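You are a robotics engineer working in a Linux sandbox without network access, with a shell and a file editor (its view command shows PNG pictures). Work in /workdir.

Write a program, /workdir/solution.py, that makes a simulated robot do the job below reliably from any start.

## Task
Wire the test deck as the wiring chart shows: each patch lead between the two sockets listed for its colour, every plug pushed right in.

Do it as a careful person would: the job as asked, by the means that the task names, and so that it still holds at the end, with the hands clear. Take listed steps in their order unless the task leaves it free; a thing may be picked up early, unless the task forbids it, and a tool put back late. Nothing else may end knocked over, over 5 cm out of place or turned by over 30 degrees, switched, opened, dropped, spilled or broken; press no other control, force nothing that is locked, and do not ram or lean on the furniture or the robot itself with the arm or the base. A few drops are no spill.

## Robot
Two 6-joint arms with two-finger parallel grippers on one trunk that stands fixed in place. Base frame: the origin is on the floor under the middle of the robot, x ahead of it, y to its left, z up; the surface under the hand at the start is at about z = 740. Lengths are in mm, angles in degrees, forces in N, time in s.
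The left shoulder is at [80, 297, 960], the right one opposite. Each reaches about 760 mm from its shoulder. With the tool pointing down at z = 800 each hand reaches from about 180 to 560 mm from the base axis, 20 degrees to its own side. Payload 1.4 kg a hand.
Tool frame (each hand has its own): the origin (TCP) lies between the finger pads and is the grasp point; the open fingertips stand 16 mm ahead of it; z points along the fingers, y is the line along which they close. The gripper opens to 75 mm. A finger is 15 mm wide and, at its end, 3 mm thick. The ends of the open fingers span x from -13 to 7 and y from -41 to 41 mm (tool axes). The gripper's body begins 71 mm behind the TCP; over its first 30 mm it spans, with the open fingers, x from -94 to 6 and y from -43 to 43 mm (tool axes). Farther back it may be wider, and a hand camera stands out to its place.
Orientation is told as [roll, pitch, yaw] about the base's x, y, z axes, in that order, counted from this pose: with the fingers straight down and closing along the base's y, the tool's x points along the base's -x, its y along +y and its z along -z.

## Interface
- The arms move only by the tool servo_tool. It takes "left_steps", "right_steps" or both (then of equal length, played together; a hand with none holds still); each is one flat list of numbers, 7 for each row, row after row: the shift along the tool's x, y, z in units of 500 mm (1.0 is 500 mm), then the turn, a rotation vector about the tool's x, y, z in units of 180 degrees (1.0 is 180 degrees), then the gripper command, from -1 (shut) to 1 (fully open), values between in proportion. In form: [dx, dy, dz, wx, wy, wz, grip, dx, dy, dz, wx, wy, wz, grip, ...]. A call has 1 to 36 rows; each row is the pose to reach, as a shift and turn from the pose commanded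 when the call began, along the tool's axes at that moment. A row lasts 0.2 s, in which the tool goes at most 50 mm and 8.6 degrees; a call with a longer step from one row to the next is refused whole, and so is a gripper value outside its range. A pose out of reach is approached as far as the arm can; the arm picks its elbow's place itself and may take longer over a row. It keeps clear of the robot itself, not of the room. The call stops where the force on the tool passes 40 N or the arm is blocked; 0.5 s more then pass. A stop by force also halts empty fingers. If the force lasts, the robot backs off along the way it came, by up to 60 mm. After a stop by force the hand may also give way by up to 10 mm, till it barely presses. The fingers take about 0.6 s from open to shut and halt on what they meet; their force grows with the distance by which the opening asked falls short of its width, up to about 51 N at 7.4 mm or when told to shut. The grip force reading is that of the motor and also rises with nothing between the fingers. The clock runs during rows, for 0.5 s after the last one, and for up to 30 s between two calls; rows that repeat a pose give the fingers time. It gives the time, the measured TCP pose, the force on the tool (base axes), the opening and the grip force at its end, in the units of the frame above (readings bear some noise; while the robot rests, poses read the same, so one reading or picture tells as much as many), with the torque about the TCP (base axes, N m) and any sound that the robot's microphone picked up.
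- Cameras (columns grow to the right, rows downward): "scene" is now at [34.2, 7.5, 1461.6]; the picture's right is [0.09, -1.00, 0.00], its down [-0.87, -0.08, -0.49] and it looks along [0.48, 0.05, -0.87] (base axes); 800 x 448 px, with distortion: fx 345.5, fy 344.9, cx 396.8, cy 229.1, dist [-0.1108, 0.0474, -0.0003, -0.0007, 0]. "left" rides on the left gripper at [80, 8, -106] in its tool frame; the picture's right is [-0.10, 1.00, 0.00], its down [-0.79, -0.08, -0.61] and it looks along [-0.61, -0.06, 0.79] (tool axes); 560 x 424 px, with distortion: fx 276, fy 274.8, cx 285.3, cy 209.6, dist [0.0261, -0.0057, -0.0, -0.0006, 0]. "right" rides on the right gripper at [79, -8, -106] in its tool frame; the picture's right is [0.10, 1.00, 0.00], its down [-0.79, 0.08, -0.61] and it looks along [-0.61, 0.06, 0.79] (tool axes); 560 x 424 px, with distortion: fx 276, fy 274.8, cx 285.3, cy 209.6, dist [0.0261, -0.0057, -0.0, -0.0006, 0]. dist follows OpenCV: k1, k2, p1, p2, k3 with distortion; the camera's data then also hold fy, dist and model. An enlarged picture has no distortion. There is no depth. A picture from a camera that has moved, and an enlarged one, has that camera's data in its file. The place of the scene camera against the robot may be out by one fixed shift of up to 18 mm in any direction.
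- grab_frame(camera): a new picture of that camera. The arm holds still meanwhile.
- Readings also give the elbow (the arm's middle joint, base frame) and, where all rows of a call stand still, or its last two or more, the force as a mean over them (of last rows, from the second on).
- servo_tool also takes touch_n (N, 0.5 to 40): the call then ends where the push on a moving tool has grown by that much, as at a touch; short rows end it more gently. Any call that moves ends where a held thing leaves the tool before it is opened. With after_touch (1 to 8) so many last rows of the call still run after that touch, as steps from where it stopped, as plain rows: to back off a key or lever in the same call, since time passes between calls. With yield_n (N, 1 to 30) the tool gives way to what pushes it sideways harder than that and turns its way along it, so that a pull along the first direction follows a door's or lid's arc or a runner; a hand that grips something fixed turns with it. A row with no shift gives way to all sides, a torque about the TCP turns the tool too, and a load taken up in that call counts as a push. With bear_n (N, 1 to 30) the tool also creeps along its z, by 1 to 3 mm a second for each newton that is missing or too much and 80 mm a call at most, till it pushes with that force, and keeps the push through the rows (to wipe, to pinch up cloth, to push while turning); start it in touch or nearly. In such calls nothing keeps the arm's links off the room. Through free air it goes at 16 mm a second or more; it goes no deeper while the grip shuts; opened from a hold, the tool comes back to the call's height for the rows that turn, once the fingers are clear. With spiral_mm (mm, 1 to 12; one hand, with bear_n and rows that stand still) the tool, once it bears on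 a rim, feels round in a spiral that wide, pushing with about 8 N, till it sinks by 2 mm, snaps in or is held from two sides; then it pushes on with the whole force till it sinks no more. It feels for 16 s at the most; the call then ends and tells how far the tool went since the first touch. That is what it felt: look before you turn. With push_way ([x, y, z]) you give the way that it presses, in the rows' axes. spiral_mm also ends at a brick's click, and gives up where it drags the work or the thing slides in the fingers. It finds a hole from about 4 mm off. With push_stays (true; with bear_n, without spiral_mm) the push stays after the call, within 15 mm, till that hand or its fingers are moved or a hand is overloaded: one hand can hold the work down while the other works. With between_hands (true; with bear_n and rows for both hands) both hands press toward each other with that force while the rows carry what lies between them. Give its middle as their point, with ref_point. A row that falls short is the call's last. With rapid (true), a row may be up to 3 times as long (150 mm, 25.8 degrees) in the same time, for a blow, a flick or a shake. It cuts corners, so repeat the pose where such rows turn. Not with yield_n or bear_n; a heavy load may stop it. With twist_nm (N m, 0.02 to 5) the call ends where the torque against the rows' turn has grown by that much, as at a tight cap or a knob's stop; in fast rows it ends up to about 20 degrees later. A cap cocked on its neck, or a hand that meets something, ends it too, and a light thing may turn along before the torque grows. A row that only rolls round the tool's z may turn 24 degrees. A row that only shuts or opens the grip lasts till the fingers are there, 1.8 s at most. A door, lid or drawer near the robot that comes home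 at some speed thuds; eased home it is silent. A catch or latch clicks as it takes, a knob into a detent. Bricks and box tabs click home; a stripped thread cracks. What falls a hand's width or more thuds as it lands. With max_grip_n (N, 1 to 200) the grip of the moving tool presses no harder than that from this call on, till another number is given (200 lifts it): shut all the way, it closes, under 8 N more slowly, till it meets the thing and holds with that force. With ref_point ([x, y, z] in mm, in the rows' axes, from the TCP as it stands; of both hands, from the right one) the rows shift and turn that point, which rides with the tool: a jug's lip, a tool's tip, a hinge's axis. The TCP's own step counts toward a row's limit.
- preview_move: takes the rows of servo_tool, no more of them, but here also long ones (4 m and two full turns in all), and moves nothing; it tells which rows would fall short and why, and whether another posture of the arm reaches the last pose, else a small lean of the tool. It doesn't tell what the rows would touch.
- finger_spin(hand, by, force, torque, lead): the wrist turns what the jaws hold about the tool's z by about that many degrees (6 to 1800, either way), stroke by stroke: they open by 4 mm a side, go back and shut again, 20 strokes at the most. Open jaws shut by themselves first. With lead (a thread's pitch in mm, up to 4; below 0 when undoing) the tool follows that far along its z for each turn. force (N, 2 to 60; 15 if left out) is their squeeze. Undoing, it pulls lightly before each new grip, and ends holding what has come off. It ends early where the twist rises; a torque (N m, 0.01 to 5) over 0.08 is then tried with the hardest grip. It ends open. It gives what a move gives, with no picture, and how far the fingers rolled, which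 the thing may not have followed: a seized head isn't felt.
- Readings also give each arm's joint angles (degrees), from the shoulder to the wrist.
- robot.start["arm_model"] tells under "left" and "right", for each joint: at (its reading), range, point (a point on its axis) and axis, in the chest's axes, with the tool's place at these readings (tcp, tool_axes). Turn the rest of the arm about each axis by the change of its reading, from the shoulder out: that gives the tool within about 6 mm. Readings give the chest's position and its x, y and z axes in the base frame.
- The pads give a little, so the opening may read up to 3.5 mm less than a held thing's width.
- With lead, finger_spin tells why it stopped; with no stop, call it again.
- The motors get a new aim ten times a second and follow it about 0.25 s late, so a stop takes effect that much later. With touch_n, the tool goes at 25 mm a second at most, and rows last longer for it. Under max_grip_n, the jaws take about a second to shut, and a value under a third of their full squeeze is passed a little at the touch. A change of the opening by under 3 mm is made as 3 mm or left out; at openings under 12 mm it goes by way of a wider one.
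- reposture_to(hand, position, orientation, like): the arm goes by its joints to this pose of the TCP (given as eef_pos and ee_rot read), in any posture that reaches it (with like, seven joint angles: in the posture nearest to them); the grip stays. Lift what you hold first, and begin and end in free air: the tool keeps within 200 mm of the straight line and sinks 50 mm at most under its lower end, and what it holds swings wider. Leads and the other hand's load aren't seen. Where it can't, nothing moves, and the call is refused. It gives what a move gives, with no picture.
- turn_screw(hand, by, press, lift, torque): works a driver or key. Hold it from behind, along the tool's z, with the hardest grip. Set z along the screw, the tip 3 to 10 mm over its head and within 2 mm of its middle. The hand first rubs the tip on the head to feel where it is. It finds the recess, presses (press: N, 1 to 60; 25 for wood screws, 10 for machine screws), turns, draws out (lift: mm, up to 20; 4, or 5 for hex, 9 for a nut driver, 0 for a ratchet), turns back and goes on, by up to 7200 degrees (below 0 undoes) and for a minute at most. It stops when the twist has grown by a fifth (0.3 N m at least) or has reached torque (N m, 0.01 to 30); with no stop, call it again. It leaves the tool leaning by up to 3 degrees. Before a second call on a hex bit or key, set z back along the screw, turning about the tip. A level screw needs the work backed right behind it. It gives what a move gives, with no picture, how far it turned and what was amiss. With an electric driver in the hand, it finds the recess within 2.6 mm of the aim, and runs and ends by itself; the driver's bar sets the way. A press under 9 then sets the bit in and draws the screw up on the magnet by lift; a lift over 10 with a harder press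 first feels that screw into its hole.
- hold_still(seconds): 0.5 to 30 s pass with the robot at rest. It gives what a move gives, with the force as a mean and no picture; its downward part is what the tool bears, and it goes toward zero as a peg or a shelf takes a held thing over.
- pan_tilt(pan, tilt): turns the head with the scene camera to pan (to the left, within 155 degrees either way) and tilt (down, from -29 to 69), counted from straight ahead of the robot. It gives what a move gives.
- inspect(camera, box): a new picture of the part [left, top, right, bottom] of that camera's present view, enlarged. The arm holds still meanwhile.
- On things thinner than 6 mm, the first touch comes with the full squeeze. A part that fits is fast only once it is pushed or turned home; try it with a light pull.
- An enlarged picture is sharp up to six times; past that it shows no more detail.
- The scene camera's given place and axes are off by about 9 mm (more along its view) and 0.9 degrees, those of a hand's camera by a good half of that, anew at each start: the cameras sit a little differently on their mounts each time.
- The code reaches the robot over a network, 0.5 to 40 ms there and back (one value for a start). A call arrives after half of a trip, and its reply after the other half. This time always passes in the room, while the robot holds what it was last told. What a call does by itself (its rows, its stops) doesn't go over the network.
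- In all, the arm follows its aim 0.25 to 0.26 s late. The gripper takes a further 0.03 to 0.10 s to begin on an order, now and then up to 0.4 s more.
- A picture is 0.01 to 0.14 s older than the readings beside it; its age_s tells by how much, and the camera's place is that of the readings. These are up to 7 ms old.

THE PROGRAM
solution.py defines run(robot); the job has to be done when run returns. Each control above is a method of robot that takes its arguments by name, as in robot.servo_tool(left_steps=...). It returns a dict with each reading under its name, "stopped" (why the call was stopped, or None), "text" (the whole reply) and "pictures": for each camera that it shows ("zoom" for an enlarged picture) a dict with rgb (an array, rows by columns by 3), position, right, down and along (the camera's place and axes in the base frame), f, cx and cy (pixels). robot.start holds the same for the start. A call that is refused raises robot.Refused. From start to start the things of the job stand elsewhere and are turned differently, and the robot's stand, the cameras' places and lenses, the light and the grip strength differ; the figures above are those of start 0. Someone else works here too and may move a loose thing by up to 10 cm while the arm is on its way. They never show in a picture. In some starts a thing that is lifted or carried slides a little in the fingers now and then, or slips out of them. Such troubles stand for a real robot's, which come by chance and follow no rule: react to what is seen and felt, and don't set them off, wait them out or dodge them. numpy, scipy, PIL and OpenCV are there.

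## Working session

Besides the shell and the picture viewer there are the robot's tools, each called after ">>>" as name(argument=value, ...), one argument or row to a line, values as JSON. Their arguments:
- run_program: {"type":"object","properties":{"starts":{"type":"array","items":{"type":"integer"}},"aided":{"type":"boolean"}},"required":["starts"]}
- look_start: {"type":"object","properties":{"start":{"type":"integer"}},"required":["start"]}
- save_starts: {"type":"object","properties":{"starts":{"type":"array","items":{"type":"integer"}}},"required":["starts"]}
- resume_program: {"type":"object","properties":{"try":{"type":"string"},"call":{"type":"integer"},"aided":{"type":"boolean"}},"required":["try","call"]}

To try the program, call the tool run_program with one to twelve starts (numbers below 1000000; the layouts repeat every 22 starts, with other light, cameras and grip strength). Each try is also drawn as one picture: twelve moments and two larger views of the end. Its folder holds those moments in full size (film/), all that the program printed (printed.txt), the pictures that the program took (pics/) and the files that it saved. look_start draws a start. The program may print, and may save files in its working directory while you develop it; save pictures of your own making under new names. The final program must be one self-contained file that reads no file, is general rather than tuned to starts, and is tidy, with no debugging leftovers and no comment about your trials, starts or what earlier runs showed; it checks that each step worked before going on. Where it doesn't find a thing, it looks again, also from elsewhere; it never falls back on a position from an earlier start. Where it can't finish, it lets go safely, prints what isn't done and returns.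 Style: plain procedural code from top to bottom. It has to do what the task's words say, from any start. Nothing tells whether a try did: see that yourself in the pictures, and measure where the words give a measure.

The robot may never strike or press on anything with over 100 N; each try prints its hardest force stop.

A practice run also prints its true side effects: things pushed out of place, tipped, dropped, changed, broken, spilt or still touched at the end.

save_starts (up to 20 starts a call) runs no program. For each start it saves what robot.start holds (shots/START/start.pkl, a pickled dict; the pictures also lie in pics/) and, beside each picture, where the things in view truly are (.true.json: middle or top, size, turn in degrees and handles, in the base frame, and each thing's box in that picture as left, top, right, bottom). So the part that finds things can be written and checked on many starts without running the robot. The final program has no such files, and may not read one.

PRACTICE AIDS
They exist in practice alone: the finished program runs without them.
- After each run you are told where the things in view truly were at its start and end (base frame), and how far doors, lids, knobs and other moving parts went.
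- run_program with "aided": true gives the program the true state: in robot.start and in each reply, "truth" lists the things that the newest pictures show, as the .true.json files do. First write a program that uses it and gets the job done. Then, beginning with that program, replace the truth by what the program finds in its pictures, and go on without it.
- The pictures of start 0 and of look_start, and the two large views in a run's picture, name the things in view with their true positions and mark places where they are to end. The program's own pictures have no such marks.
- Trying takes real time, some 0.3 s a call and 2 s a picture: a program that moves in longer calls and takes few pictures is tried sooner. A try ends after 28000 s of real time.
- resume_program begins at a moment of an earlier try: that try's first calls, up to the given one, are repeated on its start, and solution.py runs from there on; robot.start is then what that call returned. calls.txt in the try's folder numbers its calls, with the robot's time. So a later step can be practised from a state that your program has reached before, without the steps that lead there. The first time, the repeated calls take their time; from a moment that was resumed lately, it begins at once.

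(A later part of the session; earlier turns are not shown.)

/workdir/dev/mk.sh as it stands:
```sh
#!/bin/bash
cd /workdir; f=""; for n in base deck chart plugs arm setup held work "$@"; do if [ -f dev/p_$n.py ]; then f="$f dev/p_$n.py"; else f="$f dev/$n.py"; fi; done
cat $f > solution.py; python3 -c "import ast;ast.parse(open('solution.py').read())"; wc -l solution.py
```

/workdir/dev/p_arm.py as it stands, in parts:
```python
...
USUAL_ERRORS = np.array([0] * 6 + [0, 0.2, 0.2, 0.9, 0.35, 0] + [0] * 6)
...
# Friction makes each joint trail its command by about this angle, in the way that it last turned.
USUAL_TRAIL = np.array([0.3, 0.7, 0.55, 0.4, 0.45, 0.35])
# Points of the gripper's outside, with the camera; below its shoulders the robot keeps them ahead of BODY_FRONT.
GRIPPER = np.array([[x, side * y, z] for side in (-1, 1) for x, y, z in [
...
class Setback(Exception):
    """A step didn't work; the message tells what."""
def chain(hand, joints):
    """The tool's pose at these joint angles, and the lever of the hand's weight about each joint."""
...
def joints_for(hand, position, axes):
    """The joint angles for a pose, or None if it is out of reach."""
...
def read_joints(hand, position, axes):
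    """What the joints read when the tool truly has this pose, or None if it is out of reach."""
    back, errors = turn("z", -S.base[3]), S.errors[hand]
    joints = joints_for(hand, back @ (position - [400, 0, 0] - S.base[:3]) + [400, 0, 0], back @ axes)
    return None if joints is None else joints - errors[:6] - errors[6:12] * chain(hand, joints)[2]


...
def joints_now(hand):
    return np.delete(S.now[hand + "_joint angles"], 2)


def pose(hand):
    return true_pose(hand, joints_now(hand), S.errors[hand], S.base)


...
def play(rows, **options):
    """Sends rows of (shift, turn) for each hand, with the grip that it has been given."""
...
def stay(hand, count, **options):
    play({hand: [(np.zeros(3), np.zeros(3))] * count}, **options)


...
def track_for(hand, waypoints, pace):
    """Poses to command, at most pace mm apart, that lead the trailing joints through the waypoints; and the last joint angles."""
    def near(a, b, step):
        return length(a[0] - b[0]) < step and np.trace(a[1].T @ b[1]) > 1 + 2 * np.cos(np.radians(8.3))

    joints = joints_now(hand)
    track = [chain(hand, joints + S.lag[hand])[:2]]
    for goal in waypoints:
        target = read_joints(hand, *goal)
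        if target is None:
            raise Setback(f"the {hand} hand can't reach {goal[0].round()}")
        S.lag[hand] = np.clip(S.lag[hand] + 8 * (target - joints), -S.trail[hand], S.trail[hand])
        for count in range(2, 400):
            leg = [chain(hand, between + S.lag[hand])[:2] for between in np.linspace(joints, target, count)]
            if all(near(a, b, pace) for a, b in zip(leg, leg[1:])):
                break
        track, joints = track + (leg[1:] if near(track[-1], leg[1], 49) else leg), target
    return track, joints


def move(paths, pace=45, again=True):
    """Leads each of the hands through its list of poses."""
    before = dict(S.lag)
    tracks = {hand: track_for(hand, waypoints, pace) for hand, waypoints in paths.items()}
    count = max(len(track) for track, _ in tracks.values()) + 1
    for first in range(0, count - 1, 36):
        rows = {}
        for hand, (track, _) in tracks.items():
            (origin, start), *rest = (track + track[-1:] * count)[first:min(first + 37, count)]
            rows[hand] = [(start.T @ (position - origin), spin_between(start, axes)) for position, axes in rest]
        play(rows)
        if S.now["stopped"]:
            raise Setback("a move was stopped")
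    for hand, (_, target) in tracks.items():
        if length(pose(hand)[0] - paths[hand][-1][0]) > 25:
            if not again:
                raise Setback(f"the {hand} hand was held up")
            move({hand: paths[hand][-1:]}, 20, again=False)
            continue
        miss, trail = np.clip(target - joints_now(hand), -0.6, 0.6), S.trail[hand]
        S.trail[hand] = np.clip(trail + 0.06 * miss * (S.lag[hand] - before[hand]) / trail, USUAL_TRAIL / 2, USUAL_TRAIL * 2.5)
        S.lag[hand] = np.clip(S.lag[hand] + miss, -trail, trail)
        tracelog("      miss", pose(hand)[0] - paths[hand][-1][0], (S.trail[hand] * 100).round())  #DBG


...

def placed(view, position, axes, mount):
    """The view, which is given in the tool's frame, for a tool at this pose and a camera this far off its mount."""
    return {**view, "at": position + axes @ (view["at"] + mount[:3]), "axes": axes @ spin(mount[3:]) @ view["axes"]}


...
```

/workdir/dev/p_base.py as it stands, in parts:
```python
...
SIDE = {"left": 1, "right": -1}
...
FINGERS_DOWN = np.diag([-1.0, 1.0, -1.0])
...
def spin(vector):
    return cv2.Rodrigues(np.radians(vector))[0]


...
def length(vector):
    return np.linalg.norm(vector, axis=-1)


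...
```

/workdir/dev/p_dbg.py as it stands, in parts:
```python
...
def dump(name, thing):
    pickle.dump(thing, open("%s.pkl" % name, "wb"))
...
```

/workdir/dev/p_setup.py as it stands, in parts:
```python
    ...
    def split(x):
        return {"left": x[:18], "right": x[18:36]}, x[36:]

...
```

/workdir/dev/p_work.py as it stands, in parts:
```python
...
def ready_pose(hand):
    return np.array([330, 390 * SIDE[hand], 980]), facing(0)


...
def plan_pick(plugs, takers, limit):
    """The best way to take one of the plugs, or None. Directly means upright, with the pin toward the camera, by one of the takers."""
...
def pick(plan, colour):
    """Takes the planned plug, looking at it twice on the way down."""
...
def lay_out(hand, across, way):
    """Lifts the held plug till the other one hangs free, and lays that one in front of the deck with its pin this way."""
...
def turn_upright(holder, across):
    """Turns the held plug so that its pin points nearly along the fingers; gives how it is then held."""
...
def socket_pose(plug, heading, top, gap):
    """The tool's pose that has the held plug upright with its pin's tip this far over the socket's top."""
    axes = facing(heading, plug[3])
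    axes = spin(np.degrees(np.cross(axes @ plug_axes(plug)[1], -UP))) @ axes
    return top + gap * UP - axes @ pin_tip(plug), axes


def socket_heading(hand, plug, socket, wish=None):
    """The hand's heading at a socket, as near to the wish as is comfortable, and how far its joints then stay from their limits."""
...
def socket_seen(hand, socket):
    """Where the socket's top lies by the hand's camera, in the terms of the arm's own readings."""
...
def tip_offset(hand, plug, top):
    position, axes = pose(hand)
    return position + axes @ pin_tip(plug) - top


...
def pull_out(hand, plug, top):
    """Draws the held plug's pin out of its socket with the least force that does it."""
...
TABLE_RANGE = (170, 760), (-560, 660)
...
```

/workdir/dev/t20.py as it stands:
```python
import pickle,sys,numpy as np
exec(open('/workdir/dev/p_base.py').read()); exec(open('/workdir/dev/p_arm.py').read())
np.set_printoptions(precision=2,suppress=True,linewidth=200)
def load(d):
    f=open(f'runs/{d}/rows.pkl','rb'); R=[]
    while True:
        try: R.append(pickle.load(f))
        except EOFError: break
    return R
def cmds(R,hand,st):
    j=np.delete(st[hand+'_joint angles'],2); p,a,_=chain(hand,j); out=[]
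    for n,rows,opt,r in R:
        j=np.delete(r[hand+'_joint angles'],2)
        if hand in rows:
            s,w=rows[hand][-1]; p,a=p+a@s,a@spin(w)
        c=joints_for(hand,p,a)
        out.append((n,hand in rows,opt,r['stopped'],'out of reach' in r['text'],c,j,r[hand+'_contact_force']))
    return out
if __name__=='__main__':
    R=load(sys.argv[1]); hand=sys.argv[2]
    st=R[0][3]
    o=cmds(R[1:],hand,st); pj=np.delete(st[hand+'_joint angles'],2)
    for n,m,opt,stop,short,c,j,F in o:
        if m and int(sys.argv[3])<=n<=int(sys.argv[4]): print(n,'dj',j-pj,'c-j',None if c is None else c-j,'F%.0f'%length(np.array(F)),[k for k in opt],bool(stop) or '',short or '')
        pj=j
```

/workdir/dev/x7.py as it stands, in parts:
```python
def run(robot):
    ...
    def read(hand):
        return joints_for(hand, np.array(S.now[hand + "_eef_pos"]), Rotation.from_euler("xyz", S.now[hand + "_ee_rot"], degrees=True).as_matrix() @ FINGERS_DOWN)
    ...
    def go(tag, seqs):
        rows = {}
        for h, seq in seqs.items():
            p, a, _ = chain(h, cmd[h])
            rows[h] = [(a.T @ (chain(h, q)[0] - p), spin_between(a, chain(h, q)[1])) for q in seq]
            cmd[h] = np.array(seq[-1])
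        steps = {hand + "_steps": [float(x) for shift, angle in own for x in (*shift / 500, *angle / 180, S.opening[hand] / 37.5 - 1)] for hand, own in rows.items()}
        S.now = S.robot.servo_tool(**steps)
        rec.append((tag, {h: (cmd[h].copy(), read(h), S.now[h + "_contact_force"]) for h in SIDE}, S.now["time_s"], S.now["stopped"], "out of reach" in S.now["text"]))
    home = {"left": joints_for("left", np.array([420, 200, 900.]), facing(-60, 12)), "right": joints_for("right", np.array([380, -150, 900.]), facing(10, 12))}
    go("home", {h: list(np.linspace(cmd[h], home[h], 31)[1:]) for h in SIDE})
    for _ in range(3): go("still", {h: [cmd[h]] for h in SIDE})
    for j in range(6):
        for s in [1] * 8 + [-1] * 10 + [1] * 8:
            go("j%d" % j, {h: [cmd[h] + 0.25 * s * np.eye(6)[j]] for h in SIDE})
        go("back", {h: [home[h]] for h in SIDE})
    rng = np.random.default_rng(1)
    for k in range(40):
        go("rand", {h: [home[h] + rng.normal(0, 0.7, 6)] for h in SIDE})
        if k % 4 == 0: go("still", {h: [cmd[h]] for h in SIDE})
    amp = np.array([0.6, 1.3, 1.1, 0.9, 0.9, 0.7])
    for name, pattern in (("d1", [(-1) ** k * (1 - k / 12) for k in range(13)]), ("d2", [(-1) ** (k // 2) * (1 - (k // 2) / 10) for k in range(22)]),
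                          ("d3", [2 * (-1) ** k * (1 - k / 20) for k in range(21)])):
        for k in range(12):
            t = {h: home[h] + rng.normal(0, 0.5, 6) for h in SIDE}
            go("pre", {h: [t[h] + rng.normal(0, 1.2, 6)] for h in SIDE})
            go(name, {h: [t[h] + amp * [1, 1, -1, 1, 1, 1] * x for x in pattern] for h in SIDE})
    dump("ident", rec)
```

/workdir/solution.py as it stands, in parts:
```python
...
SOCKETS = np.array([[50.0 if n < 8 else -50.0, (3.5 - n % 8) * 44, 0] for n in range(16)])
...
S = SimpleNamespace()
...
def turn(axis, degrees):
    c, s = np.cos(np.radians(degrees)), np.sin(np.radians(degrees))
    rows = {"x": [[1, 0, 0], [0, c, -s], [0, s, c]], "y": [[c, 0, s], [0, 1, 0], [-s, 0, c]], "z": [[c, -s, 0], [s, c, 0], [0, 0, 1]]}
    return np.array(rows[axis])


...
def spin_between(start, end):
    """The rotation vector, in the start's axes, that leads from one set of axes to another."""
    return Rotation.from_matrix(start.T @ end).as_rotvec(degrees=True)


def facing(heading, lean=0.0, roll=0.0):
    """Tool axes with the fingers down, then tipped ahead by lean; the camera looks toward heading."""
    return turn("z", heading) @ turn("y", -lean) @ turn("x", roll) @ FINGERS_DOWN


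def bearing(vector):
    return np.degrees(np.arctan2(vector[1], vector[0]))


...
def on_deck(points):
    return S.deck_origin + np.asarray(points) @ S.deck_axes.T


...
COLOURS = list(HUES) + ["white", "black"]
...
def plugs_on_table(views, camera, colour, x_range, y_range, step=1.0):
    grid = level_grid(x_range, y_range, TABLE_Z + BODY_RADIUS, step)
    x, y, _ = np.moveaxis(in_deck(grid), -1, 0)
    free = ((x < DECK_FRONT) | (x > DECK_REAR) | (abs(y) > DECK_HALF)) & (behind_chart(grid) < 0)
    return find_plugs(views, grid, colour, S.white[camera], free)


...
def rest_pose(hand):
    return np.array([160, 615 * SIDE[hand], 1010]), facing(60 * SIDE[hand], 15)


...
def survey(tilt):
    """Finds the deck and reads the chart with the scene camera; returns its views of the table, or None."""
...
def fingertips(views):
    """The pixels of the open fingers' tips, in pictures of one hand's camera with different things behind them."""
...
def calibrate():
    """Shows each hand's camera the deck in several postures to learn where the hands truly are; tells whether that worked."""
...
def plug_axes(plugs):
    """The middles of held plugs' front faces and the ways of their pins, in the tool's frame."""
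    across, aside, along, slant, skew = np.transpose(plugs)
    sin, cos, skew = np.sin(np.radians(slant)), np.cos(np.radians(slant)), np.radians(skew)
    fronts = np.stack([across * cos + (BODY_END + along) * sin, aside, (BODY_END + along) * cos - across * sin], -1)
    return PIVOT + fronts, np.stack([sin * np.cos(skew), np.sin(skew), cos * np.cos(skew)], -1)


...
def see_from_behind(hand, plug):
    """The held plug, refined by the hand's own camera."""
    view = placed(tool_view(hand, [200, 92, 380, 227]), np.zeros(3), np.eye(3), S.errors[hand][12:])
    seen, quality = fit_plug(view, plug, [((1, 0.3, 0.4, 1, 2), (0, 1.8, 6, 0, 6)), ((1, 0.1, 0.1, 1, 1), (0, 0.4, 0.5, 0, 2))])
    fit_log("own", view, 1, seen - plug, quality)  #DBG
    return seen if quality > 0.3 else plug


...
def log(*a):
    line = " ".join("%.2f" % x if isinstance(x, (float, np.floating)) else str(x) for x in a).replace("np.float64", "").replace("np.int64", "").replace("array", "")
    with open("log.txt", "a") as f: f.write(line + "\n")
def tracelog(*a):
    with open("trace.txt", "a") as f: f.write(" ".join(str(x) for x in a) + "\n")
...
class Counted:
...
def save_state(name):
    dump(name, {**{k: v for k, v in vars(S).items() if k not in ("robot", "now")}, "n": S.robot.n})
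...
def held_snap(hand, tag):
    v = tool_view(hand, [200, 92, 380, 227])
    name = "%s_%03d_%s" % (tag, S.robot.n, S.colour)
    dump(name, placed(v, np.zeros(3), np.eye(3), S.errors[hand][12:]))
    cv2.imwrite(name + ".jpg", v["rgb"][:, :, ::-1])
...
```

>>> run_program(
  starts=[38,36,34],
  aided=true,
)

```text
start 38: the program crashed; ended at 336 s after 287 calls; force stops 0; side effects: none; picture: runs/023_start38/film.png
truly, at the start (base frame, mm): blue patch lead middle [437.0, 231.0, 743.0]; blue banana plug middle [367.0, 302.0, 746.0], turned -120.0 degrees; blue banana plug middle [341.0, 257.0, 746.0], turned -120.0 degrees; red patch lead middle [399.0, 169.0, 742.0]; red banana plug middle [314.0, 214.0, 746.0], turned -84.0 degrees; red banana plug middle [320.0, 163.0, 746.0], turned -84.0 degrees; white patch lead middle [385.0, -358.0, 743.0]; white banana plug middle [310.0, -332.0, 746.0], turned -112.0 degrees; white banana plug middle [291.0, -380.0, 746.0], turned -112.0 degrees; yellow patch lead middle [471.0, -383.0, 743.0]; yellow banana plug middle [377.0, -349.0, 746.0], turned -94.0 degrees; yellow banana plug middle [373.0, -401.0, 746.0], turned -94.0 degrees; purple patch lead middle [574.0, 330.0, 743.0]; purple banana plug middle [479.0, 304.0, 746.0], turned -60.0 degrees; purple banana plug middle [505.0, 259.0, 746.0], turned -60.0 degrees; black patch lead middle [558.0, 158.0, 743.0]
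truly, at the end (base frame, mm): blue patch lead middle [437.0, 231.0, 743.0]; blue banana plug middle [367.0, 302.0, 746.0], turned -120.0 degrees; blue banana plug middle [341.0, 257.0, 746.0], turned -120.0 degrees; red patch lead middle [399.0, 169.0, 742.0]; red banana plug middle [314.0, 214.0, 746.0], turned -84.0 degrees; red banana plug middle [320.0, 163.0, 746.0], turned -84.0 degrees; white patch lead middle [385.0, -358.0, 743.0]; white banana plug middle [310.0, -332.0, 746.0], turned -112.0 degrees; white banana plug middle [291.0, -380.0, 746.0], turned -112.0 degrees; yellow patch lead middle [471.0, -383.0, 743.0]; yellow banana plug middle [377.0, -349.0, 746.0], turned -94.0 degrees; yellow banana plug middle [373.0, -401.0, 746.0], turned -94.0 degrees; purple patch lead middle [574.0, 330.0, 743.0]; purple banana plug middle [479.0, 304.0, 746.0], turned -60.0 degrees; purple banana plug middle [505.0, 259.0, 746.0], turned -60.0 degrees; black patch lead middle [558.0, 158.0, 743.0]
Traceback (most recent call last):
  File "solution.py", line 1329, in run
    go("pre", {h: [t[h] + rng.normal(0, 1.2, 6)] for h in SIDE})
    ~~^^^^^^^^^^^^^^^^^^^^^^^^^^^^^^^^^^^^^^^^^^^^^^^^^^^^^^^^^^
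  File "solution.py", line 1311, in go
    S.now = S.robot.servo_tool(**steps)
            ~~~~~~~~~~~~~~~~~~^^^^^^^^^
  File "solution.py", line 1250, in call
    return getattr(s.robot, name)(**kw)
           ~~~~~~~~~~~~~~~~~~~~~~^^^^^^
Refused: row 1 steps farther than a row can; nothing moved

start 36: the program crashed; ended at 340 s after 287 calls; force stops 0; side effects: none; picture: runs/023_start36/film.png
truly, at the start (base frame, mm): blue patch lead middle [404.0, 392.0, 743.0]; blue banana plug middle [305.0, 398.0, 746.0], turned -79.0 degrees; blue banana plug middle [315.0, 348.0, 746.0], turned -79.0 degrees; red patch lead middle [534.0, 345.0, 743.0]; red banana plug middle [437.0, 325.0, 746.0], turned -63.0 degrees; red banana plug middle [460.0, 279.0, 746.0], turned -65.0 degrees; white patch lead middle [484.0, -265.0, 743.0]; white banana plug middle [403.0, -244.0, 746.0], turned -99.0 degrees; white banana plug middle [394.0, -295.0, 746.0], turned -99.0 degrees; yellow patch lead middle [375.0, -336.0, 743.0]; yellow banana plug middle [275.0, -330.0, 746.0], turned -76.0 degrees; yellow banana plug middle [287.0, -380.0, 746.0], turned -76.0 degrees; purple patch lead middle [658.0, 399.0, 743.0]; purple banana plug middle [565.0, 432.0, 746.0], turned -93.0 degrees; purple banana plug middle [560.0, 365.0, 746.0], turned -84.0 degrees; black patch lead middle [626.0, 275.0, 743.0]
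truly, at the end (base frame, mm): blue patch lead middle [404.0, 392.0, 743.0]; blue banana plug middle [305.0, 398.0, 746.0], turned -79.0 degrees; blue banana plug middle [315.0, 348.0, 746.0], turned -79.0 degrees; red patch lead middle [534.0, 345.0, 743.0]; red banana plug middle [437.0, 325.0, 746.0], turned -63.0 degrees; red banana plug middle [460.0, 279.0, 746.0], turned -65.0 degrees; white patch lead middle [484.0, -265.0, 743.0]; white banana plug middle [403.0, -244.0, 746.0], turned -99.0 degrees; white banana plug middle [394.0, -295.0, 746.0], turned -99.0 degrees; yellow patch lead middle [375.0, -336.0, 743.0]; yellow banana plug middle [275.0, -330.0, 746.0], turned -76.0 degrees; yellow banana plug middle [287.0, -380.0, 746.0], turned -76.0 degrees; purple patch lead middle [658.0, 399.0, 743.0]; purple banana plug middle [565.0, 432.0, 746.0], turned -93.0 degrees; purple banana plug middle [560.0, 365.0, 746.0], turned -84.0 degrees; black patch lead middle [626.0, 275.0, 743.0]
Traceback (most recent call last):
  File "solution.py", line 1329, in run
    go("pre", {h: [t[h] + rng.normal(0, 1.2, 6)] for h in SIDE})
    ~~^^^^^^^^^^^^^^^^^^^^^^^^^^^^^^^^^^^^^^^^^^^^^^^^^^^^^^^^^^
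  File "solution.py", line 1311, in go
    S.now = S.robot.servo_tool(**steps)
            ~~~~~~~~~~~~~~~~~~^^^^^^^^^
  File "solution.py", line 1250, in call
    return getattr(s.robot, name)(**kw)
           ~~~~~~~~~~~~~~~~~~~~~~^^^^^^
Refused: row 1 steps farther than a row can; nothing moved

start 34: the program crashed; ended at 337 s after 287 calls; force stops 0; side effects: none; picture: runs/023_start34/film.png
truly, at the start (base frame, mm): blue patch lead middle [482.0, 497.0, 750.0]; blue banana plug middle [389.0, 464.0, 746.0], turned -52.0 degrees; blue banana plug middle [420.0, 423.0, 746.0], turned -52.0 degrees; red patch lead middle [421.0, 404.0, 743.0]; red banana plug middle [323.0, 389.0, 746.0], turned -66.0 degrees; red banana plug middle [344.0, 341.0, 746.0], turned -66.0 degrees; white patch lead middle [477.0, -209.0, 743.0]; white banana plug middle [383.0, -178.0, 746.0], turned -93.0 degrees; white banana plug middle [380.0, -229.0, 746.0], turned -93.0 degrees; yellow patch lead middle [369.0, -291.0, 743.0]; yellow banana plug middle [292.0, -227.0, 746.0], turned -114.0 degrees; yellow banana plug middle [271.0, -274.0, 746.0], turned -114.0 degrees; purple patch lead middle [704.0, 388.0, 743.0]; purple banana plug middle [618.0, 438.0, 746.0], turned -105.0 degrees; purple banana plug middle [604.0, 388.0, 746.0], turned -105.0 degrees; black patch lead middle [639.0, 306.0, 743.0]
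truly, at the end (base frame, mm): blue patch lead middle [482.0, 497.0, 750.0]; blue banana plug middle [389.0, 464.0, 746.0], turned -52.0 degrees; blue banana plug middle [420.0, 423.0, 746.0], turned -52.0 degrees; red patch lead middle [421.0, 404.0, 743.0]; red banana plug middle [323.0, 389.0, 746.0], turned -66.0 degrees; red banana plug middle [344.0, 341.0, 746.0], turned -66.0 degrees; white patch lead middle [477.0, -209.0, 743.0]; white banana plug middle [383.0, -178.0, 746.0], turned -93.0 degrees; white banana plug middle [380.0, -229.0, 746.0], turned -93.0 degrees; yellow patch lead middle [369.0, -291.0, 743.0]; yellow banana plug middle [292.0, -227.0, 746.0], turned -114.0 degrees; yellow banana plug middle [271.0, -274.0, 746.0], turned -114.0 degrees; purple patch lead middle [704.0, 388.0, 743.0]; purple banana plug middle [618.0, 438.0, 746.0], turned -105.0 degrees; purple banana plug middle [604.0, 388.0, 746.0], turned -105.0 degrees; black patch lead middle [639.0, 306.0, 743.0]
Traceback (most recent call last):
  File "solution.py", line 1329, in run
    go("pre", {h: [t[h] + rng.normal(0, 1.2, 6)] for h in SIDE})
    ~~^^^^^^^^^^^^^^^^^^^^^^^^^^^^^^^^^^^^^^^^^^^^^^^^^^^^^^^^^^
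  File "solution.py", line 1311, in go
    S.now = S.robot.servo_tool(**steps)
            ~~~~~~~~~~~~~~~~~~^^^^^^^^^
  File "solution.py", line 1250, in call
    return getattr(s.robot, name)(**kw)
           ~~~~~~~~~~~~~~~~~~~~~~^^^^^^
Refused: row 1 steps farther than a row can; nothing moved
```

```bash
cd /workdir; python3 - <<'E'
s=open('dev/x7.py').read()
s=s.replace('go("pre", {h: [t[h] + rng.normal(0, 1.2, 6)] for h in SIDE})','go("pre", {h: list(np.linspace(cmd[h], t[h] + rng.normal(0, 1.0, 6).clip(-1.5, 1.5), 4)[1:]) for h in SIDE})')
s=s.replace('go(name, {h: [t[h] + amp','go(name, {h: [t[h]] + [t[h] + amp')
s=s.replace('[2 * (-1) ** k * (1 - k / 20) for k in range(21)]','[1.5 * (-1) ** k * (1 - k / 20) for k in range(21)]')
s=s.replace('amp * [1, 1, -1, 1, 1, 1]','amp * [1, 1, -1, 1, 1, 1]')
s=s.replace('''    home = {''','''        dump("ident", rec)
    home = {''')
open('dev/x7.py','w').write(s)
E
dev/mk.sh dbg x7
```

```text
1332 solution.py
```

>>> run_program(
  starts=[38,36],
  aided=true,
)

```text
start 38: the program ran to its end; ended at 364 s after 288 calls; force stops 0; side effects: none; picture: runs/024_start38/film.png
truly, at the start (base frame, mm): blue patch lead middle [437.0, 231.0, 743.0]; blue banana plug middle [367.0, 302.0, 746.0], turned -120.0 degrees; blue banana plug middle [341.0, 257.0, 746.0], turned -120.0 degrees; red patch lead middle [399.0, 169.0, 742.0]; red banana plug middle [314.0, 214.0, 746.0], turned -84.0 degrees; red banana plug middle [320.0, 163.0, 746.0], turned -84.0 degrees; white patch lead middle [385.0, -358.0, 743.0]; white banana plug middle [310.0, -332.0, 746.0], turned -112.0 degrees; white banana plug middle [291.0, -380.0, 746.0], turned -112.0 degrees; yellow patch lead middle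 [471.0, -383.0, 743.0]; yellow banana plug middle [377.0, -349.0, 746.0], turned -94.0 degrees; yellow banana plug middle [373.0, -401.0, 746.0], turned -94.0 degrees; purple patch lead middle [574.0, 330.0, 743.0]; purple banana plug middle [479.0, 304.0, 746.0], turned -60.0 degrees; purple banana plug middle [505.0, 259.0, 746.0], turned -60.0 degrees; black patch lead middle [558.0, 158.0, 743.0]
truly, at the end (base frame, mm): blue patch lead middle [437.0, 231.0, 743.0]; blue banana plug middle [367.0, 302.0, 746.0], turned -120.0 degrees; blue banana plug middle [341.0, 257.0, 746.0], turned -120.0 degrees; red patch lead middle [399.0, 169.0, 742.0]; red banana plug middle [314.0, 214.0, 746.0], turned -84.0 degrees; red banana plug middle [320.0, 163.0, 746.0], turned -84.0 degrees; white patch lead middle [385.0, -358.0, 743.0]; white banana plug middle [310.0, -332.0, 746.0], turned -112.0 degrees; white banana plug middle [291.0, -380.0, 746.0], turned -112.0 degrees; yellow patch lead middle [471.0, -383.0, 743.0]; yellow banana plug middle [377.0, -349.0, 746.0], turned -94.0 degrees; yellow banana plug middle [373.0, -401.0, 746.0], turned -94.0 degrees; purple patch lead middle [574.0, 330.0, 743.0]; purple banana plug middle [479.0, 304.0, 746.0], turned -60.0 degrees; purple banana plug middle [505.0, 259.0, 746.0], turned -60.0 degrees; black patch lead middle [558.0, 158.0, 743.0]

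start 36: the program ran to its end; ended at 368 s after 288 calls; force stops 0; side effects: none; picture: runs/024_start36/film.png
truly, at the start (base frame, mm): blue patch lead middle [404.0, 392.0, 743.0]; blue banana plug middle [305.0, 398.0, 746.0], turned -79.0 degrees; blue banana plug middle [315.0, 348.0, 746.0], turned -79.0 degrees; red patch lead middle [534.0, 345.0, 743.0]; red banana plug middle [437.0, 325.0, 746.0], turned -63.0 degrees; red banana plug middle [460.0, 279.0, 746.0], turned -65.0 degrees; white patch lead middle [484.0, -265.0, 743.0]; white banana plug middle [403.0, -244.0, 746.0], turned -99.0 degrees; white banana plug middle [394.0, -295.0, 746.0], turned -99.0 degrees; yellow patch lead middle [375.0, -336.0, 743.0]; yellow banana plug middle [275.0, -330.0, 746.0], turned -76.0 degrees; yellow banana plug middle [287.0, -380.0, 746.0], turned -76.0 degrees; purple patch lead middle [658.0, 399.0, 743.0]; purple banana plug middle [565.0, 432.0, 746.0], turned -93.0 degrees; purple banana plug middle [560.0, 365.0, 746.0], turned -84.0 degrees; black patch lead middle [626.0, 275.0, 743.0]
truly, at the end (base frame, mm): blue patch lead middle [404.0, 392.0, 743.0]; blue banana plug middle [305.0, 398.0, 746.0], turned -79.0 degrees; blue banana plug middle [315.0, 348.0, 746.0], turned -79.0 degrees; red patch lead middle [534.0, 345.0, 743.0]; red banana plug middle [437.0, 325.0, 746.0], turned -63.0 degrees; red banana plug middle [460.0, 279.0, 746.0], turned -65.0 degrees; white patch lead middle [484.0, -265.0, 743.0]; white banana plug middle [403.0, -244.0, 746.0], turned -99.0 degrees; white banana plug middle [394.0, -295.0, 746.0], turned -99.0 degrees; yellow patch lead middle [375.0, -336.0, 743.0];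 yellow banana plug middle [275.0, -330.0, 746.0], turned -76.0 degrees; yellow banana plug middle [287.0, -380.0, 746.0], turned -76.0 degrees; purple patch lead middle [658.0, 399.0, 743.0]; purple banana plug middle [565.0, 432.0, 746.0], turned -93.0 degrees; purple banana plug middle [560.0, 365.0, 746.0], turned -84.0 degrees; black patch lead middle [626.0, 275.0, 743.0]
```

```bash
cd /workdir; cat > dev/t22.py <<'E'
import pickle,sys,numpy as np
np.set_printoptions(precision=2,suppress=True,linewidth=220)
rec=pickle.load(open(f'runs/{sys.argv[1]}/ident.pkl','rb')); h=sys.argv[2]
print('flags',[(i,r[3],r[4]) for i,r in enumerate(rec) if r[3] or r[4]])
for r in rec[:4]: print(r[0],r[1][h][0]-r[1][h][1])
for j in range(6):
    rr=[r for r in rec if r[0]=='j%d'%j]
    d=np.array([r[1][h][0]-r[1][h][1] for r in rr])
    print('j',j,' '.join('%.2f'%x for x in d[:,j]),'| others range',np.ptp(d,axis=0))
for t in ('d1','d2','d3','pre','rand'):
    d=np.array([r[1][h][0]-r[1][h][1] for r in rec if r[0]==t]); print(t,d.mean(0),d.std(0))
E
python3 dev/t22.py 024_start38 right; python3 dev/t22.py 024_start36 left
```

```text
flags []
home [ 0.23  0.47  0.42 -0.54  0.14 -0.34]
still [ 0.26  0.49  0.36 -0.48  0.24 -0.31]
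still [ 0.26  0.49  0.34 -0.46  0.24 -0.31]
still [ 0.21  0.48  0.35 -0.49  0.13 -0.37]
j 0 0.14 0.18 0.27 0.14 0.14 0.24 0.24 0.18 -0.02 -0.14 -0.20 -0.42 -0.40 -0.42 -0.38 -0.32 -0.19 -0.13 0.06 0.18 0.29 0.28 0.24 0.12 0.15 0.17 | others range [0.71 0.33 0.45 0.63 0.22 0.4 ]
j 1 0.57 0.76 0.64 0.73 0.61 0.73 0.68 0.79 0.53 0.30 0.04 -0.20 -0.32 -0.55 -0.87 -0.66 -0.92 -0.63 -0.29 -0.13 0.14 0.39 0.60 0.86 0.87 0.94 | others range [0.24 1.86 0.4  0.35 0.25 0.2 ]
j 2 -0.34 -0.13 -0.02 0.12 -0.30 -0.14 -0.38 -0.08 -0.31 -0.60 -0.52 -0.74 -0.89 -1.00 -0.95 -0.96 -0.78 -0.93 -0.67 -0.46 -0.27 -0.15 -0.15 -0.26 -0.29 -0.03 | others range [0.19 0.17 1.12 0.4  0.2  0.15]
j 3 0.48 0.27 0.49 0.79 0.54 0.77 0.51 0.76 0.53 0.28 0.06 0.06 -0.16 0.21 -0.01 -0.22 0.07 -0.22 0.00 0.34 0.20 0.43 0.27 0.50 0.47 0.53 | others range [0.17 0.18 0.26 1.02 0.12 0.15]
j 4 0.25 0.08 0.34 0.38 0.62 0.67 0.41 0.66 0.41 0.12 -0.02 -0.28 -0.17 -0.41 -0.25 -0.51 -0.25 -0.49 -0.24 -0.10 0.07 0.32 0.56 0.56 0.21 0.47 | others range [0.24 0.14 0.19 0.37 1.18 0.16]
j 5 0.07 0.11 0.13 0.17 0.25 0.28 0.48 0.49 0.04 -0.18 -0.19 -0.45 -0.70 -0.26 -0.56 -0.67 -0.86 -0.62 -0.32 -0.11 0.15 0.00 0.19 0.28 0.32 0.59 | others range [0.18 0.18 0.2  0.13 0.51 1.45]
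d1 [-0.09 -0.02 -0.36  0.08  0.01 -0.19] [0.08 0.22 0.15 0.1  0.07 0.1 ]
d2 [-0.05  0.09 -0.39  0.13  0.01 -0.18] [0.07 0.06 0.09 0.13 0.09 0.08]
d3 [-0.04  0.15 -0.48  0.15  0.09 -0.11] [0.04 0.04 0.04 0.11 0.06 0.08]
pre [-0.07  0.14 -0.46  0.18 -0.01 -0.19] [0.24 0.64 0.48 0.36 0.32 0.34]
rand [-0.05  0.22 -0.46  0.03  0.02 -0.24] [0.29 0.47 0.43 0.36 0.31 0.28]
flags []
home [ 0.21  0.57 -0.11 -0.56 -0.34 -0.37]
still [ 0.23  0.57 -0.12 -0.56 -0.33 -0.35]
still [ 0.23  0.57 -0.12 -0.56 -0.33 -0.35]
still [ 0.21  0.57 -0.11 -0.56 -0.34 -0.37]
j 0 0.29 0.26 0.12 0.18 0.24 0.16 0.24 0.15 -0.03 -0.16 -0.28 -0.48 -0.45 -0.34 -0.34 -0.33 -0.38 -0.40 -0.21 -0.10 0.05 0.25 0.24 0.23 0.16 0.20 | others range [0.77 0.2  0.21 0.59 0.19 0.34]
j 1 0.62 0.80 0.59 0.83 0.64 0.88 0.64 0.52 0.26 0.01 -0.18 -0.42 -0.65 -0.76 -0.84 -0.90 -0.81 -1.08 -0.85 -0.42 -0.16 0.08 0.33 0.45 0.77 0.60 | others range [0.31 1.96 0.18 0.36 0.24 0.2 ]
j 2 0.11 0.26 0.39 0.18 0.33 0.15 0.16 0.18 -0.07 -0.30 -0.28 -0.58 -0.55 -0.67 -0.15 -0.46 -0.37 -0.58 -0.31 -0.07 0.22 0.06 0.25 0.09 0.27 -0.00 | others range [0.22 0.36 1.06 0.38 0.14 0.13]
j 3 0.41 0.38 0.72 0.28 0.50 0.53 0.52 0.78 0.55 0.27 0.20 -0.09 -0.05 -0.29 -0.57 -0.44 -0.18 -0.42 -0.19 0.05 0.29 0.36 0.54 0.56 0.59 0.74 | others range [0.21 0.16 0.45 1.35 0.15 0.17]
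j 4 0.26 0.52 0.40 0.45 0.70 0.73 0.72 0.88 0.72 0.46 0.20 0.03 -0.00 -0.25 -0.51 -0.18 -0.43 -0.27 -0.02 0.17 0.41 0.31 0.64 0.67 0.63 0.80 | others range [0.27 0.14 0.3  0.22 1.4  0.21]
j 5 0.26 0.22 0.40 0.32 0.16 0.30 0.42 0.43 0.02 -0.11 -0.14 -0.39 -0.44 -0.67 -0.49 -0.74 -0.28 -0.20 -0.06 0.22 0.45 0.70 0.09 0.43 0.62 0.18 | others range [0.25 0.18 0.25 0.43 0.49 1.44]
d1 [ 0.   -0.12 -0.22  0.19  0.07 -0.04] [0.07 0.15 0.17 0.11 0.07 0.1 ]
d2 [-0.01 -0.11 -0.31  0.15  0.08  0.  ] [0.06 0.09 0.13 0.1  0.09 0.11]
d3 [-0.03 -0.07 -0.3   0.19  0.08  0.05] [0.02 0.07 0.07 0.09 0.06 0.07]
pre [ 0.01 -0.14 -0.3   0.21  0.19 -0.09] [0.24 0.53 0.5  0.42 0.36 0.35]
rand [ 0.01  0.05 -0.14  0.22  0.1  -0.05] [0.27 0.47 0.44 0.34 0.31 0.21]
```

```bash
cd /workdir; cat > dev/t23.py <<'E'
exec(open('/workdir/dev/t20.py').read().split("if __name__")[0])
def tip(h,j):
    p,a,_=chain(h,j); return p+a@[8,0,42]
for d in sys.argv[1:]:
  rec=pickle.load(open(f'runs/{d}/ident.pkl','rb'))
  for h in SIDE:
    for t in sorted(set(r[0] for r in rec)):
        if t[0]!='d' and t!='rand': continue
        e=np.array([tip(h,r[1][h][1])-tip(h,r[1][h][0]) for r in rec if r[0]==t]); q=np.array([r[1][h][1]-r[1][h][0] for r in rec if r[0]==t])
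        print(d[-2:],h[0],t,e.mean(0),e.std(0),'xy %.2f'%length(e.std(0)[:2]),q.std(0))
E
python3 dev/t23.py 024_start38 024_start36
```

```text
38 l d1 [-0.47 -0.32 -1.49] [0.63 0.23 1.02] xy 0.67 [0.07 0.18 0.08 0.09 0.09 0.07]
38 l d2 [-0.82 -0.13 -1.13] [0.66 0.46 0.6 ] xy 0.81 [0.05 0.09 0.12 0.09 0.04 0.08]
38 l d3 [-0.89 -0.07 -1.44] [0.47 0.28 0.3 ] xy 0.55 [0.05 0.07 0.08 0.07 0.08 0.08]
38 l rand [-0.27 -0.02 -0.19] [2.56 2.12 3.66] xy 3.32 [0.26 0.48 0.46 0.38 0.27 0.27]
38 r d1 [-1.94 -0.03 -1.66] [0.99 0.65 1.49] xy 1.19 [0.08 0.22 0.15 0.1  0.07 0.1 ]
38 r d2 [-1.62 -0.17 -1.16] [0.5  0.58 0.48] xy 0.76 [0.07 0.06 0.09 0.13 0.09 0.08]
38 r d3 [-2.04 -0.22 -1.23] [0.58 0.28 0.18] xy 0.64 [0.04 0.04 0.04 0.11 0.06 0.08]
38 r rand [-2.26 -0.39 -0.77] [2.71 2.25 2.94] xy 3.53 [0.29 0.47 0.43 0.36 0.31 0.28]
36 l d1 [-0.68 -0.1  -1.72] [0.87 0.4  1.25] xy 0.96 [0.07 0.15 0.17 0.11 0.07 0.1 ]
36 l d2 [-1.37  0.   -1.99] [0.66 0.36 0.56] xy 0.75 [0.06 0.09 0.13 0.1  0.09 0.11]
36 l d3 [-1.07 -0.16 -1.77] [0.58 0.22 0.23] xy 0.62 [0.02 0.07 0.07 0.09 0.06 0.07]
36 l rand [ 0.23 -0.38 -0.34] [2.34 2.28 3.55] xy 3.27 [0.27 0.47 0.44 0.34 0.31 0.21]
36 r d1 [-2.03  0.05 -1.58] [0.79 0.54 1.01] xy 0.96 [0.08 0.13 0.14 0.07 0.07 0.1 ]
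36 r d2 [-1.56 -0.18 -1.1 ] [0.37 0.32 0.39] xy 0.49 [0.04 0.05 0.08 0.09 0.08 0.1 ]
36 r d3 [-1.72 -0.31 -0.98] [0.44 0.26 0.19] xy 0.51 [0.04 0.05 0.09 0.05 0.07 0.13]
36 r rand [-2.04 -0.21 -0.84] [2.62 2.15 2.93] xy 3.39 [0.28 0.45 0.43 0.32 0.31 0.26]
```

```bash
cd /workdir; cat > dev/t24.py <<'E'
exec(open('/workdir/dev/t20.py').read().split("if __name__")[0])
import glob
for d in sorted(glob.glob('runs/02[12]_*')):
    R=load(d[5:]); s=d[-2:]
    for hand in SIDE:
        # local increments: commanded change minus read change at reversals
        X=[[] for _ in range(6)]; prev=None; pd=np.zeros(6)
        for n,rows,opt,r in R:
            j=joints_for(hand,np.array(r[hand+'_eef_pos']),Rotation.from_euler('xyz',r[hand+'_ee_rot'],degrees=True).as_matrix()@FINGERS_DOWN)
            if hand in rows and prev is not None and n<55:
                if c is None: p,a,_=chain(hand,prev)
                sft,w=rows[hand][-1]; p,a=p+a@sft,a@spin(w); c=joints_for(hand,p,a)
                for k in range(6):
                    if abs(j[k]-prev[k])>1.5: X[k].append((np.sign(j[k]-prev[k]),c[k]-j[k]))
            elif prev is None: c=None
            prev=j
        s+=' '+str(np.array([np.polyfit(*np.array(x).T,1)[0] if len(set(np.array(x)[:,0]))>1 else np.nan for x in X]))
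    print(s)
E
python3 dev/t24.py
```

```text
30 [0.26 0.65 0.55 0.35 0.38 0.27] [0.21 0.61 0.6  0.57 0.37 0.38]
31 [0.21 0.6  0.44 0.34 0.48 0.32] [0.18 0.65 0.6  0.59 0.55 0.32]
32 [0.48 0.58 0.68 0.43 0.42 0.31] [0.28 0.72 0.68 0.45 0.51 0.44]
33 [0.39 0.58 0.43 0.28 0.34 0.21] [0.23 0.66 0.76 0.53 0.44 0.38]
34 [0.43 0.51 0.48 0.32 0.42 0.42] [0.14 0.73 0.66 0.5  0.38 0.34]
35 [0.17 0.59 0.71 0.75 0.37 0.26] [0.29 0.71 0.91 0.54 0.57 0.52]
36 [0.1  0.73 0.52 0.4  0.26 0.39] [0.27 0.73 0.6  0.34 0.46 0.38]
37 [0.14 0.89 0.83 0.04 0.43 0.31] [0.19 0.72 0.38 0.3  0.23 0.45]
38 [0.07 0.77 0.62 0.38 0.22 0.36] [0.21 0.52 0.46 0.19 0.53 0.27]
39 [0.34 0.5  0.79 0.52 0.54 0.51] [0.39 0.85 0.67 0.31 0.53 0.57]
```

```bash
cd /workdir; cp dev/p_arm.py dev/p_arm_022.bak; cp dev/p_work.py dev/p_work_022.bak; python3 - <<'E'
s=open('dev/p_arm.py').read()
s=s.replace('''USUAL_TRAIL = np.array([0.3, 0.7, 0.55, 0.4, 0.45, 0.35])
''','''TRAIL = np.array([0.28, 0.7, 0.55, 0.4, 0.42, 0.37])
# Shaking the joints to and fro in this pattern frees them from their friction and hardly moves the fingertips.
SHAKE = TRAIL * [1, 1, -1, 1, 1, 1]
''')
s=s.replace('''    return np.delete(S.now[hand + "_joint angles"], 2)
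''','''    axes = Rotation.from_euler("xyz", S.now[hand + "_ee_rot"], degrees=True).as_matrix() @ FINGERS_DOWN
    return joints_for(hand, np.array(S.now[hand + "_eef_pos"]), axes)
''')
s=s.replace("-S.trail[hand], S.trail[hand])","-TRAIL, TRAIL)")
s=s.replace("    before = dict(S.lag)\n","")
a=s.index("        miss, trail = np.clip"); b=s.index("def placed(")
s=s[:a]+'''        S.lag[hand] = np.clip(S.lag[hand] + np.clip(target - joints_now(hand), -0.6, 0.6), -TRAIL, TRAIL)
        tracelog("      miss", pose(hand)[0] - paths[hand][-1][0])  #DBG


def shake(hand, poses, sizes):
    """Leads the hand through poses that lie close together, shaking its joints by these multiples of their trail."""
    origin, start, _ = chain(hand, joints_now(hand) + S.lag[hand])
    targets = [read_joints(hand, *goal) for goal in poses]
    track = [chain(hand, target + (-1) ** n * size * SHAKE) for n, (target, size) in enumerate(zip(targets, sizes))]
    play({hand: [(start.T @ (position - origin), spin_between(start, axes)) for position, axes, _ in track]})
    if S.now["stopped"]:
        raise Setback("a move was stopped")
    S.lag[hand] = targets[-1] - joints_now(hand)


def settle(hand, position, axes, within):
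    """Shakes the soft arm down till it rests at the pose."""
    for _ in range(3):
        shake(hand, [(position, axes)] * len(S.pattern), S.pattern)
        S.lag[hand], miss = np.zeros(6), length(pose(hand)[0] - position)
        tracelog("      settle", pose(hand)[0] - position)  #DBG
        if miss < within:
            return
    if miss > 5:
        raise Setback(f"something is in the {hand} hand's way")


'''+s[b:]
open('dev/p_arm.py','w').write(s)
E
cat > dev/x8.py <<'E'


PATTERNS = {"A": [0, *np.linspace(2.8, 1.0, 12), 0], "B": [0, *np.linspace(2.7, 0, 20)], "C": [0, *np.linspace(2.4, 0.8, 8), 0], "D": [0, *np.linspace(3.3, 1.2, 16), 0]}

def trials(hand, plug, socket, wish):
    heading, top = socket_heading(hand, plug, socket, wish)[0], on_deck(SOCKETS[socket])
    H = turn("z", heading)
    move({hand: [socket_pose(plug, heading, top, 60), socket_pose(plug, heading, top, 22)]}, 25)
    top, plug = socket_seen(hand, socket), see_from_behind(hand, plug)
    off = lambda: tip_offset(hand, plug, top) @ H
    at = lambda x, y, z: socket_pose(plug, heading, top + H @ [x, y, 0], z)
    move({hand: [at(0, 0, 6)]}, 15)
    def ready(x, y):
        move({hand: [at(x, y, 5)]}, 10)
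        settle(hand, *at(x, y, 3.5), 0.7)
    def down(x, y, size=2.0):
        shake(hand, [at(x, y, z) for z in np.linspace(3.5, -5, 12)] + [at(x, y, -5)], [size] * 12 + [0])
        return off()[2] < -2.3
    def spiral(x, y, press, radius, size):
        for part in (0, 1):
            shake(hand, [at(x + radius * u ** 0.6 * np.cos(u * 25), y + radius * u ** 0.6 * np.sin(u * 25), press) for u in (np.arange(35) / 35 + part) / 2] + [at(x, y, press)], [size] * 35 + [0])
            log("     spiral", part, off(), S.now[hand + "_contact_force"])
            if off()[2] < -2.3 and length(off()[:2]) < 4:
                return True
    log("SOCKET", socket + 1, hand, heading, plug)
    centre = None
    for x, y in [(-0.8, 0), (-2, 0), (-0.8, 1.2), (-0.8, -1.2), (0.4, 0), (-2, 1.2), (-2, -1.2), (0.4, 1.2), (0.4, -1.2), (-3.2, 0)]:
        ready(x, y); a = off()
        ok = down(x, y)
        log("  peck", x, y, a, off(), ok, S.now[hand + "_contact_force"])
        if ok:
            for _ in range(2):
                o = off(); shake(hand, [at(o[0], o[1], -6)] * 14, PATTERNS["A"])
            centre = off(); log("  centre", centre, S.now[hand + "_contact_force"])
            held_snap(hand, "centre")
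            break
    if centre is not None:
        cx, cy = centre[:2]
        for k, (r, a) in enumerate([(0, 0), (1, 0), (1, 90), (1, 180), (1, 270), (1.7, 45), (1.7, 135), (1.7, 225), (1.7, 315)]):
            x, y = cx + r * np.cos(np.radians(a)), cy + r * np.sin(np.radians(a))
            ready(x, y); b = off()
            ok = down(x, y, (2.0, 2.6)[S.turn % 2])
            log("  test", r, a, (2.0, 2.6)[S.turn % 2], b - [cx, cy, 0], off() - [cx, cy, 0], ok)
        for k in range(9):
            x, y = cx + 2.5 * np.cos(k * 2.4), cy + 2.5 * np.sin(k * 2.4)
            ready(x, y)
            if k % 3 == 2:
                stay(hand, 10, bear_n=10, spiral_mm=9, push_way=plug_axes(plug)[1].tolist())
                log("  ROBOT", off() - [cx, cy, 0], off()[2] < -2.3, S.now["time_s"], [l for l in S.now["text"].split("\n") if "spiral" in l or "felt" in l or "touch" in l][:1])
                stay(hand, 8, bear_n=2, push_way=plug_axes(plug)[1].tolist())
                S.lag[hand] = np.zeros(6)
                pull_out(hand, plug, top)
                continue
            if down(x, y):
                log("  direct", off() - [cx, cy, 0]); continue
            held_snap(hand, "rim")
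            ok = spiral(x, y, *((-4, 4.5, 2.0), (-6, 6, 2.6))[k % 3])
            log("  SPIRAL%d" % (k % 3), off() - [cx, cy, 0], bool(ok))
    move({hand: [at(0, 0, 22)]}, 15)
    see_from_behind(hand, plug)
    move({hand: [at(0, 0, 60)]}, 15)


def run(robot):
    S.robot, S.now, S.t0 = Counted(robot), robot.start, time.time()
    S.errors, S.base, S.white, S.seated = {hand: USUAL_ERRORS for hand in SIDE}, np.zeros(4), {}, set()
    S.failed, S.mount, S.pattern, S.light = [], {}, PATTERNS["A"], 6
    S.opening, S.lag = dict.fromkeys(SIDE, 75), dict.fromkeys(SIDE, np.zeros(6))
    move({hand: [rest_pose(hand)] for hand in SIDE})
    views = survey(58)
    S.plugs = {colour: plugs_on_table(views, "scene", colour, *TABLE_RANGE)[:2] for colour in COLOURS}
    calibrate()
    log("calls", S.robot.n, time.time() - S.t0, "deck", S.deck_origin, bearing(S.deck_axes[:, 0]))
    hand = "left" if S.deck_origin[1] > 0 else "right"
    plans = [(plan_pick(S.plugs[c], [hand], 39), c) for c in COLOURS]
    plan, S.colour = min((p for p in plans if p[0]), key=lambda p: p[0].cost)
    move({h: [ready_pose(h)] for h in SIDE})
    rng = np.random.default_rng(0)
    for k in range(24):
        name = "ABCD"[k % 4]; S.pattern = PATTERNS[name]
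        goal = np.array([400, 200 * SIDE[hand], 900.]) + rng.normal(0, 2, 3), facing(0, 12)
        move({hand: [(goal[0] + rng.normal(0, 8, 3), goal[1])]}, 20)
        shake(hand, [goal] * len(S.pattern), S.pattern); S.lag[hand] = np.zeros(6)
        shake(hand, [goal] * len(S.pattern), S.pattern); S.lag[hand] = np.zeros(6)
        log("pattern", name, (pose(hand)[0] - goal[0]) * 10)
    S.pattern = PATTERNS["A"]
    pick(plan, S.colour)
    lay_out(hand, 0, 180)
    plug = turn_upright(hand, 0)
    for S.turn, (socket, wish) in enumerate((((1, -60), (10, -10)) if hand == "left" else ((6, 60), (13, 10)))):
        save_state("st_%d" % S.robot.n)
        trials(hand, plug, socket, wish)
    log("END", S.robot.n, time.time() - S.t0)
E
dev/mk.sh dbg x8; grep -n "trail\|settle(" solution.py
```

```text
1399 solution.py
391:# Friction makes each joint trail its command by about this angle, in the way that it last turned.
492:    """Poses to command, at most pace mm apart, that lead the trailing joints through the waypoints; and the last joint angles."""
534:    """Leads the hand through poses that lie close together, shaking its joints by these multiples of their trail."""
544:def settle(hand, position, axes, within):
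865:    settle(hand, position - 16 * axes[:, 2], axes, 2)
938:        settle(helper, other, own, 2)
948:            settle(holder, position + axes @ off, axes, 1.5)
1028:    settle(hand, *socket_pose(plug, heading, top, 4))
1121:    settle(hand, position, axes, 1.5)
1321:        settle(hand, *at(x, y, 3.5), 0.7)
```

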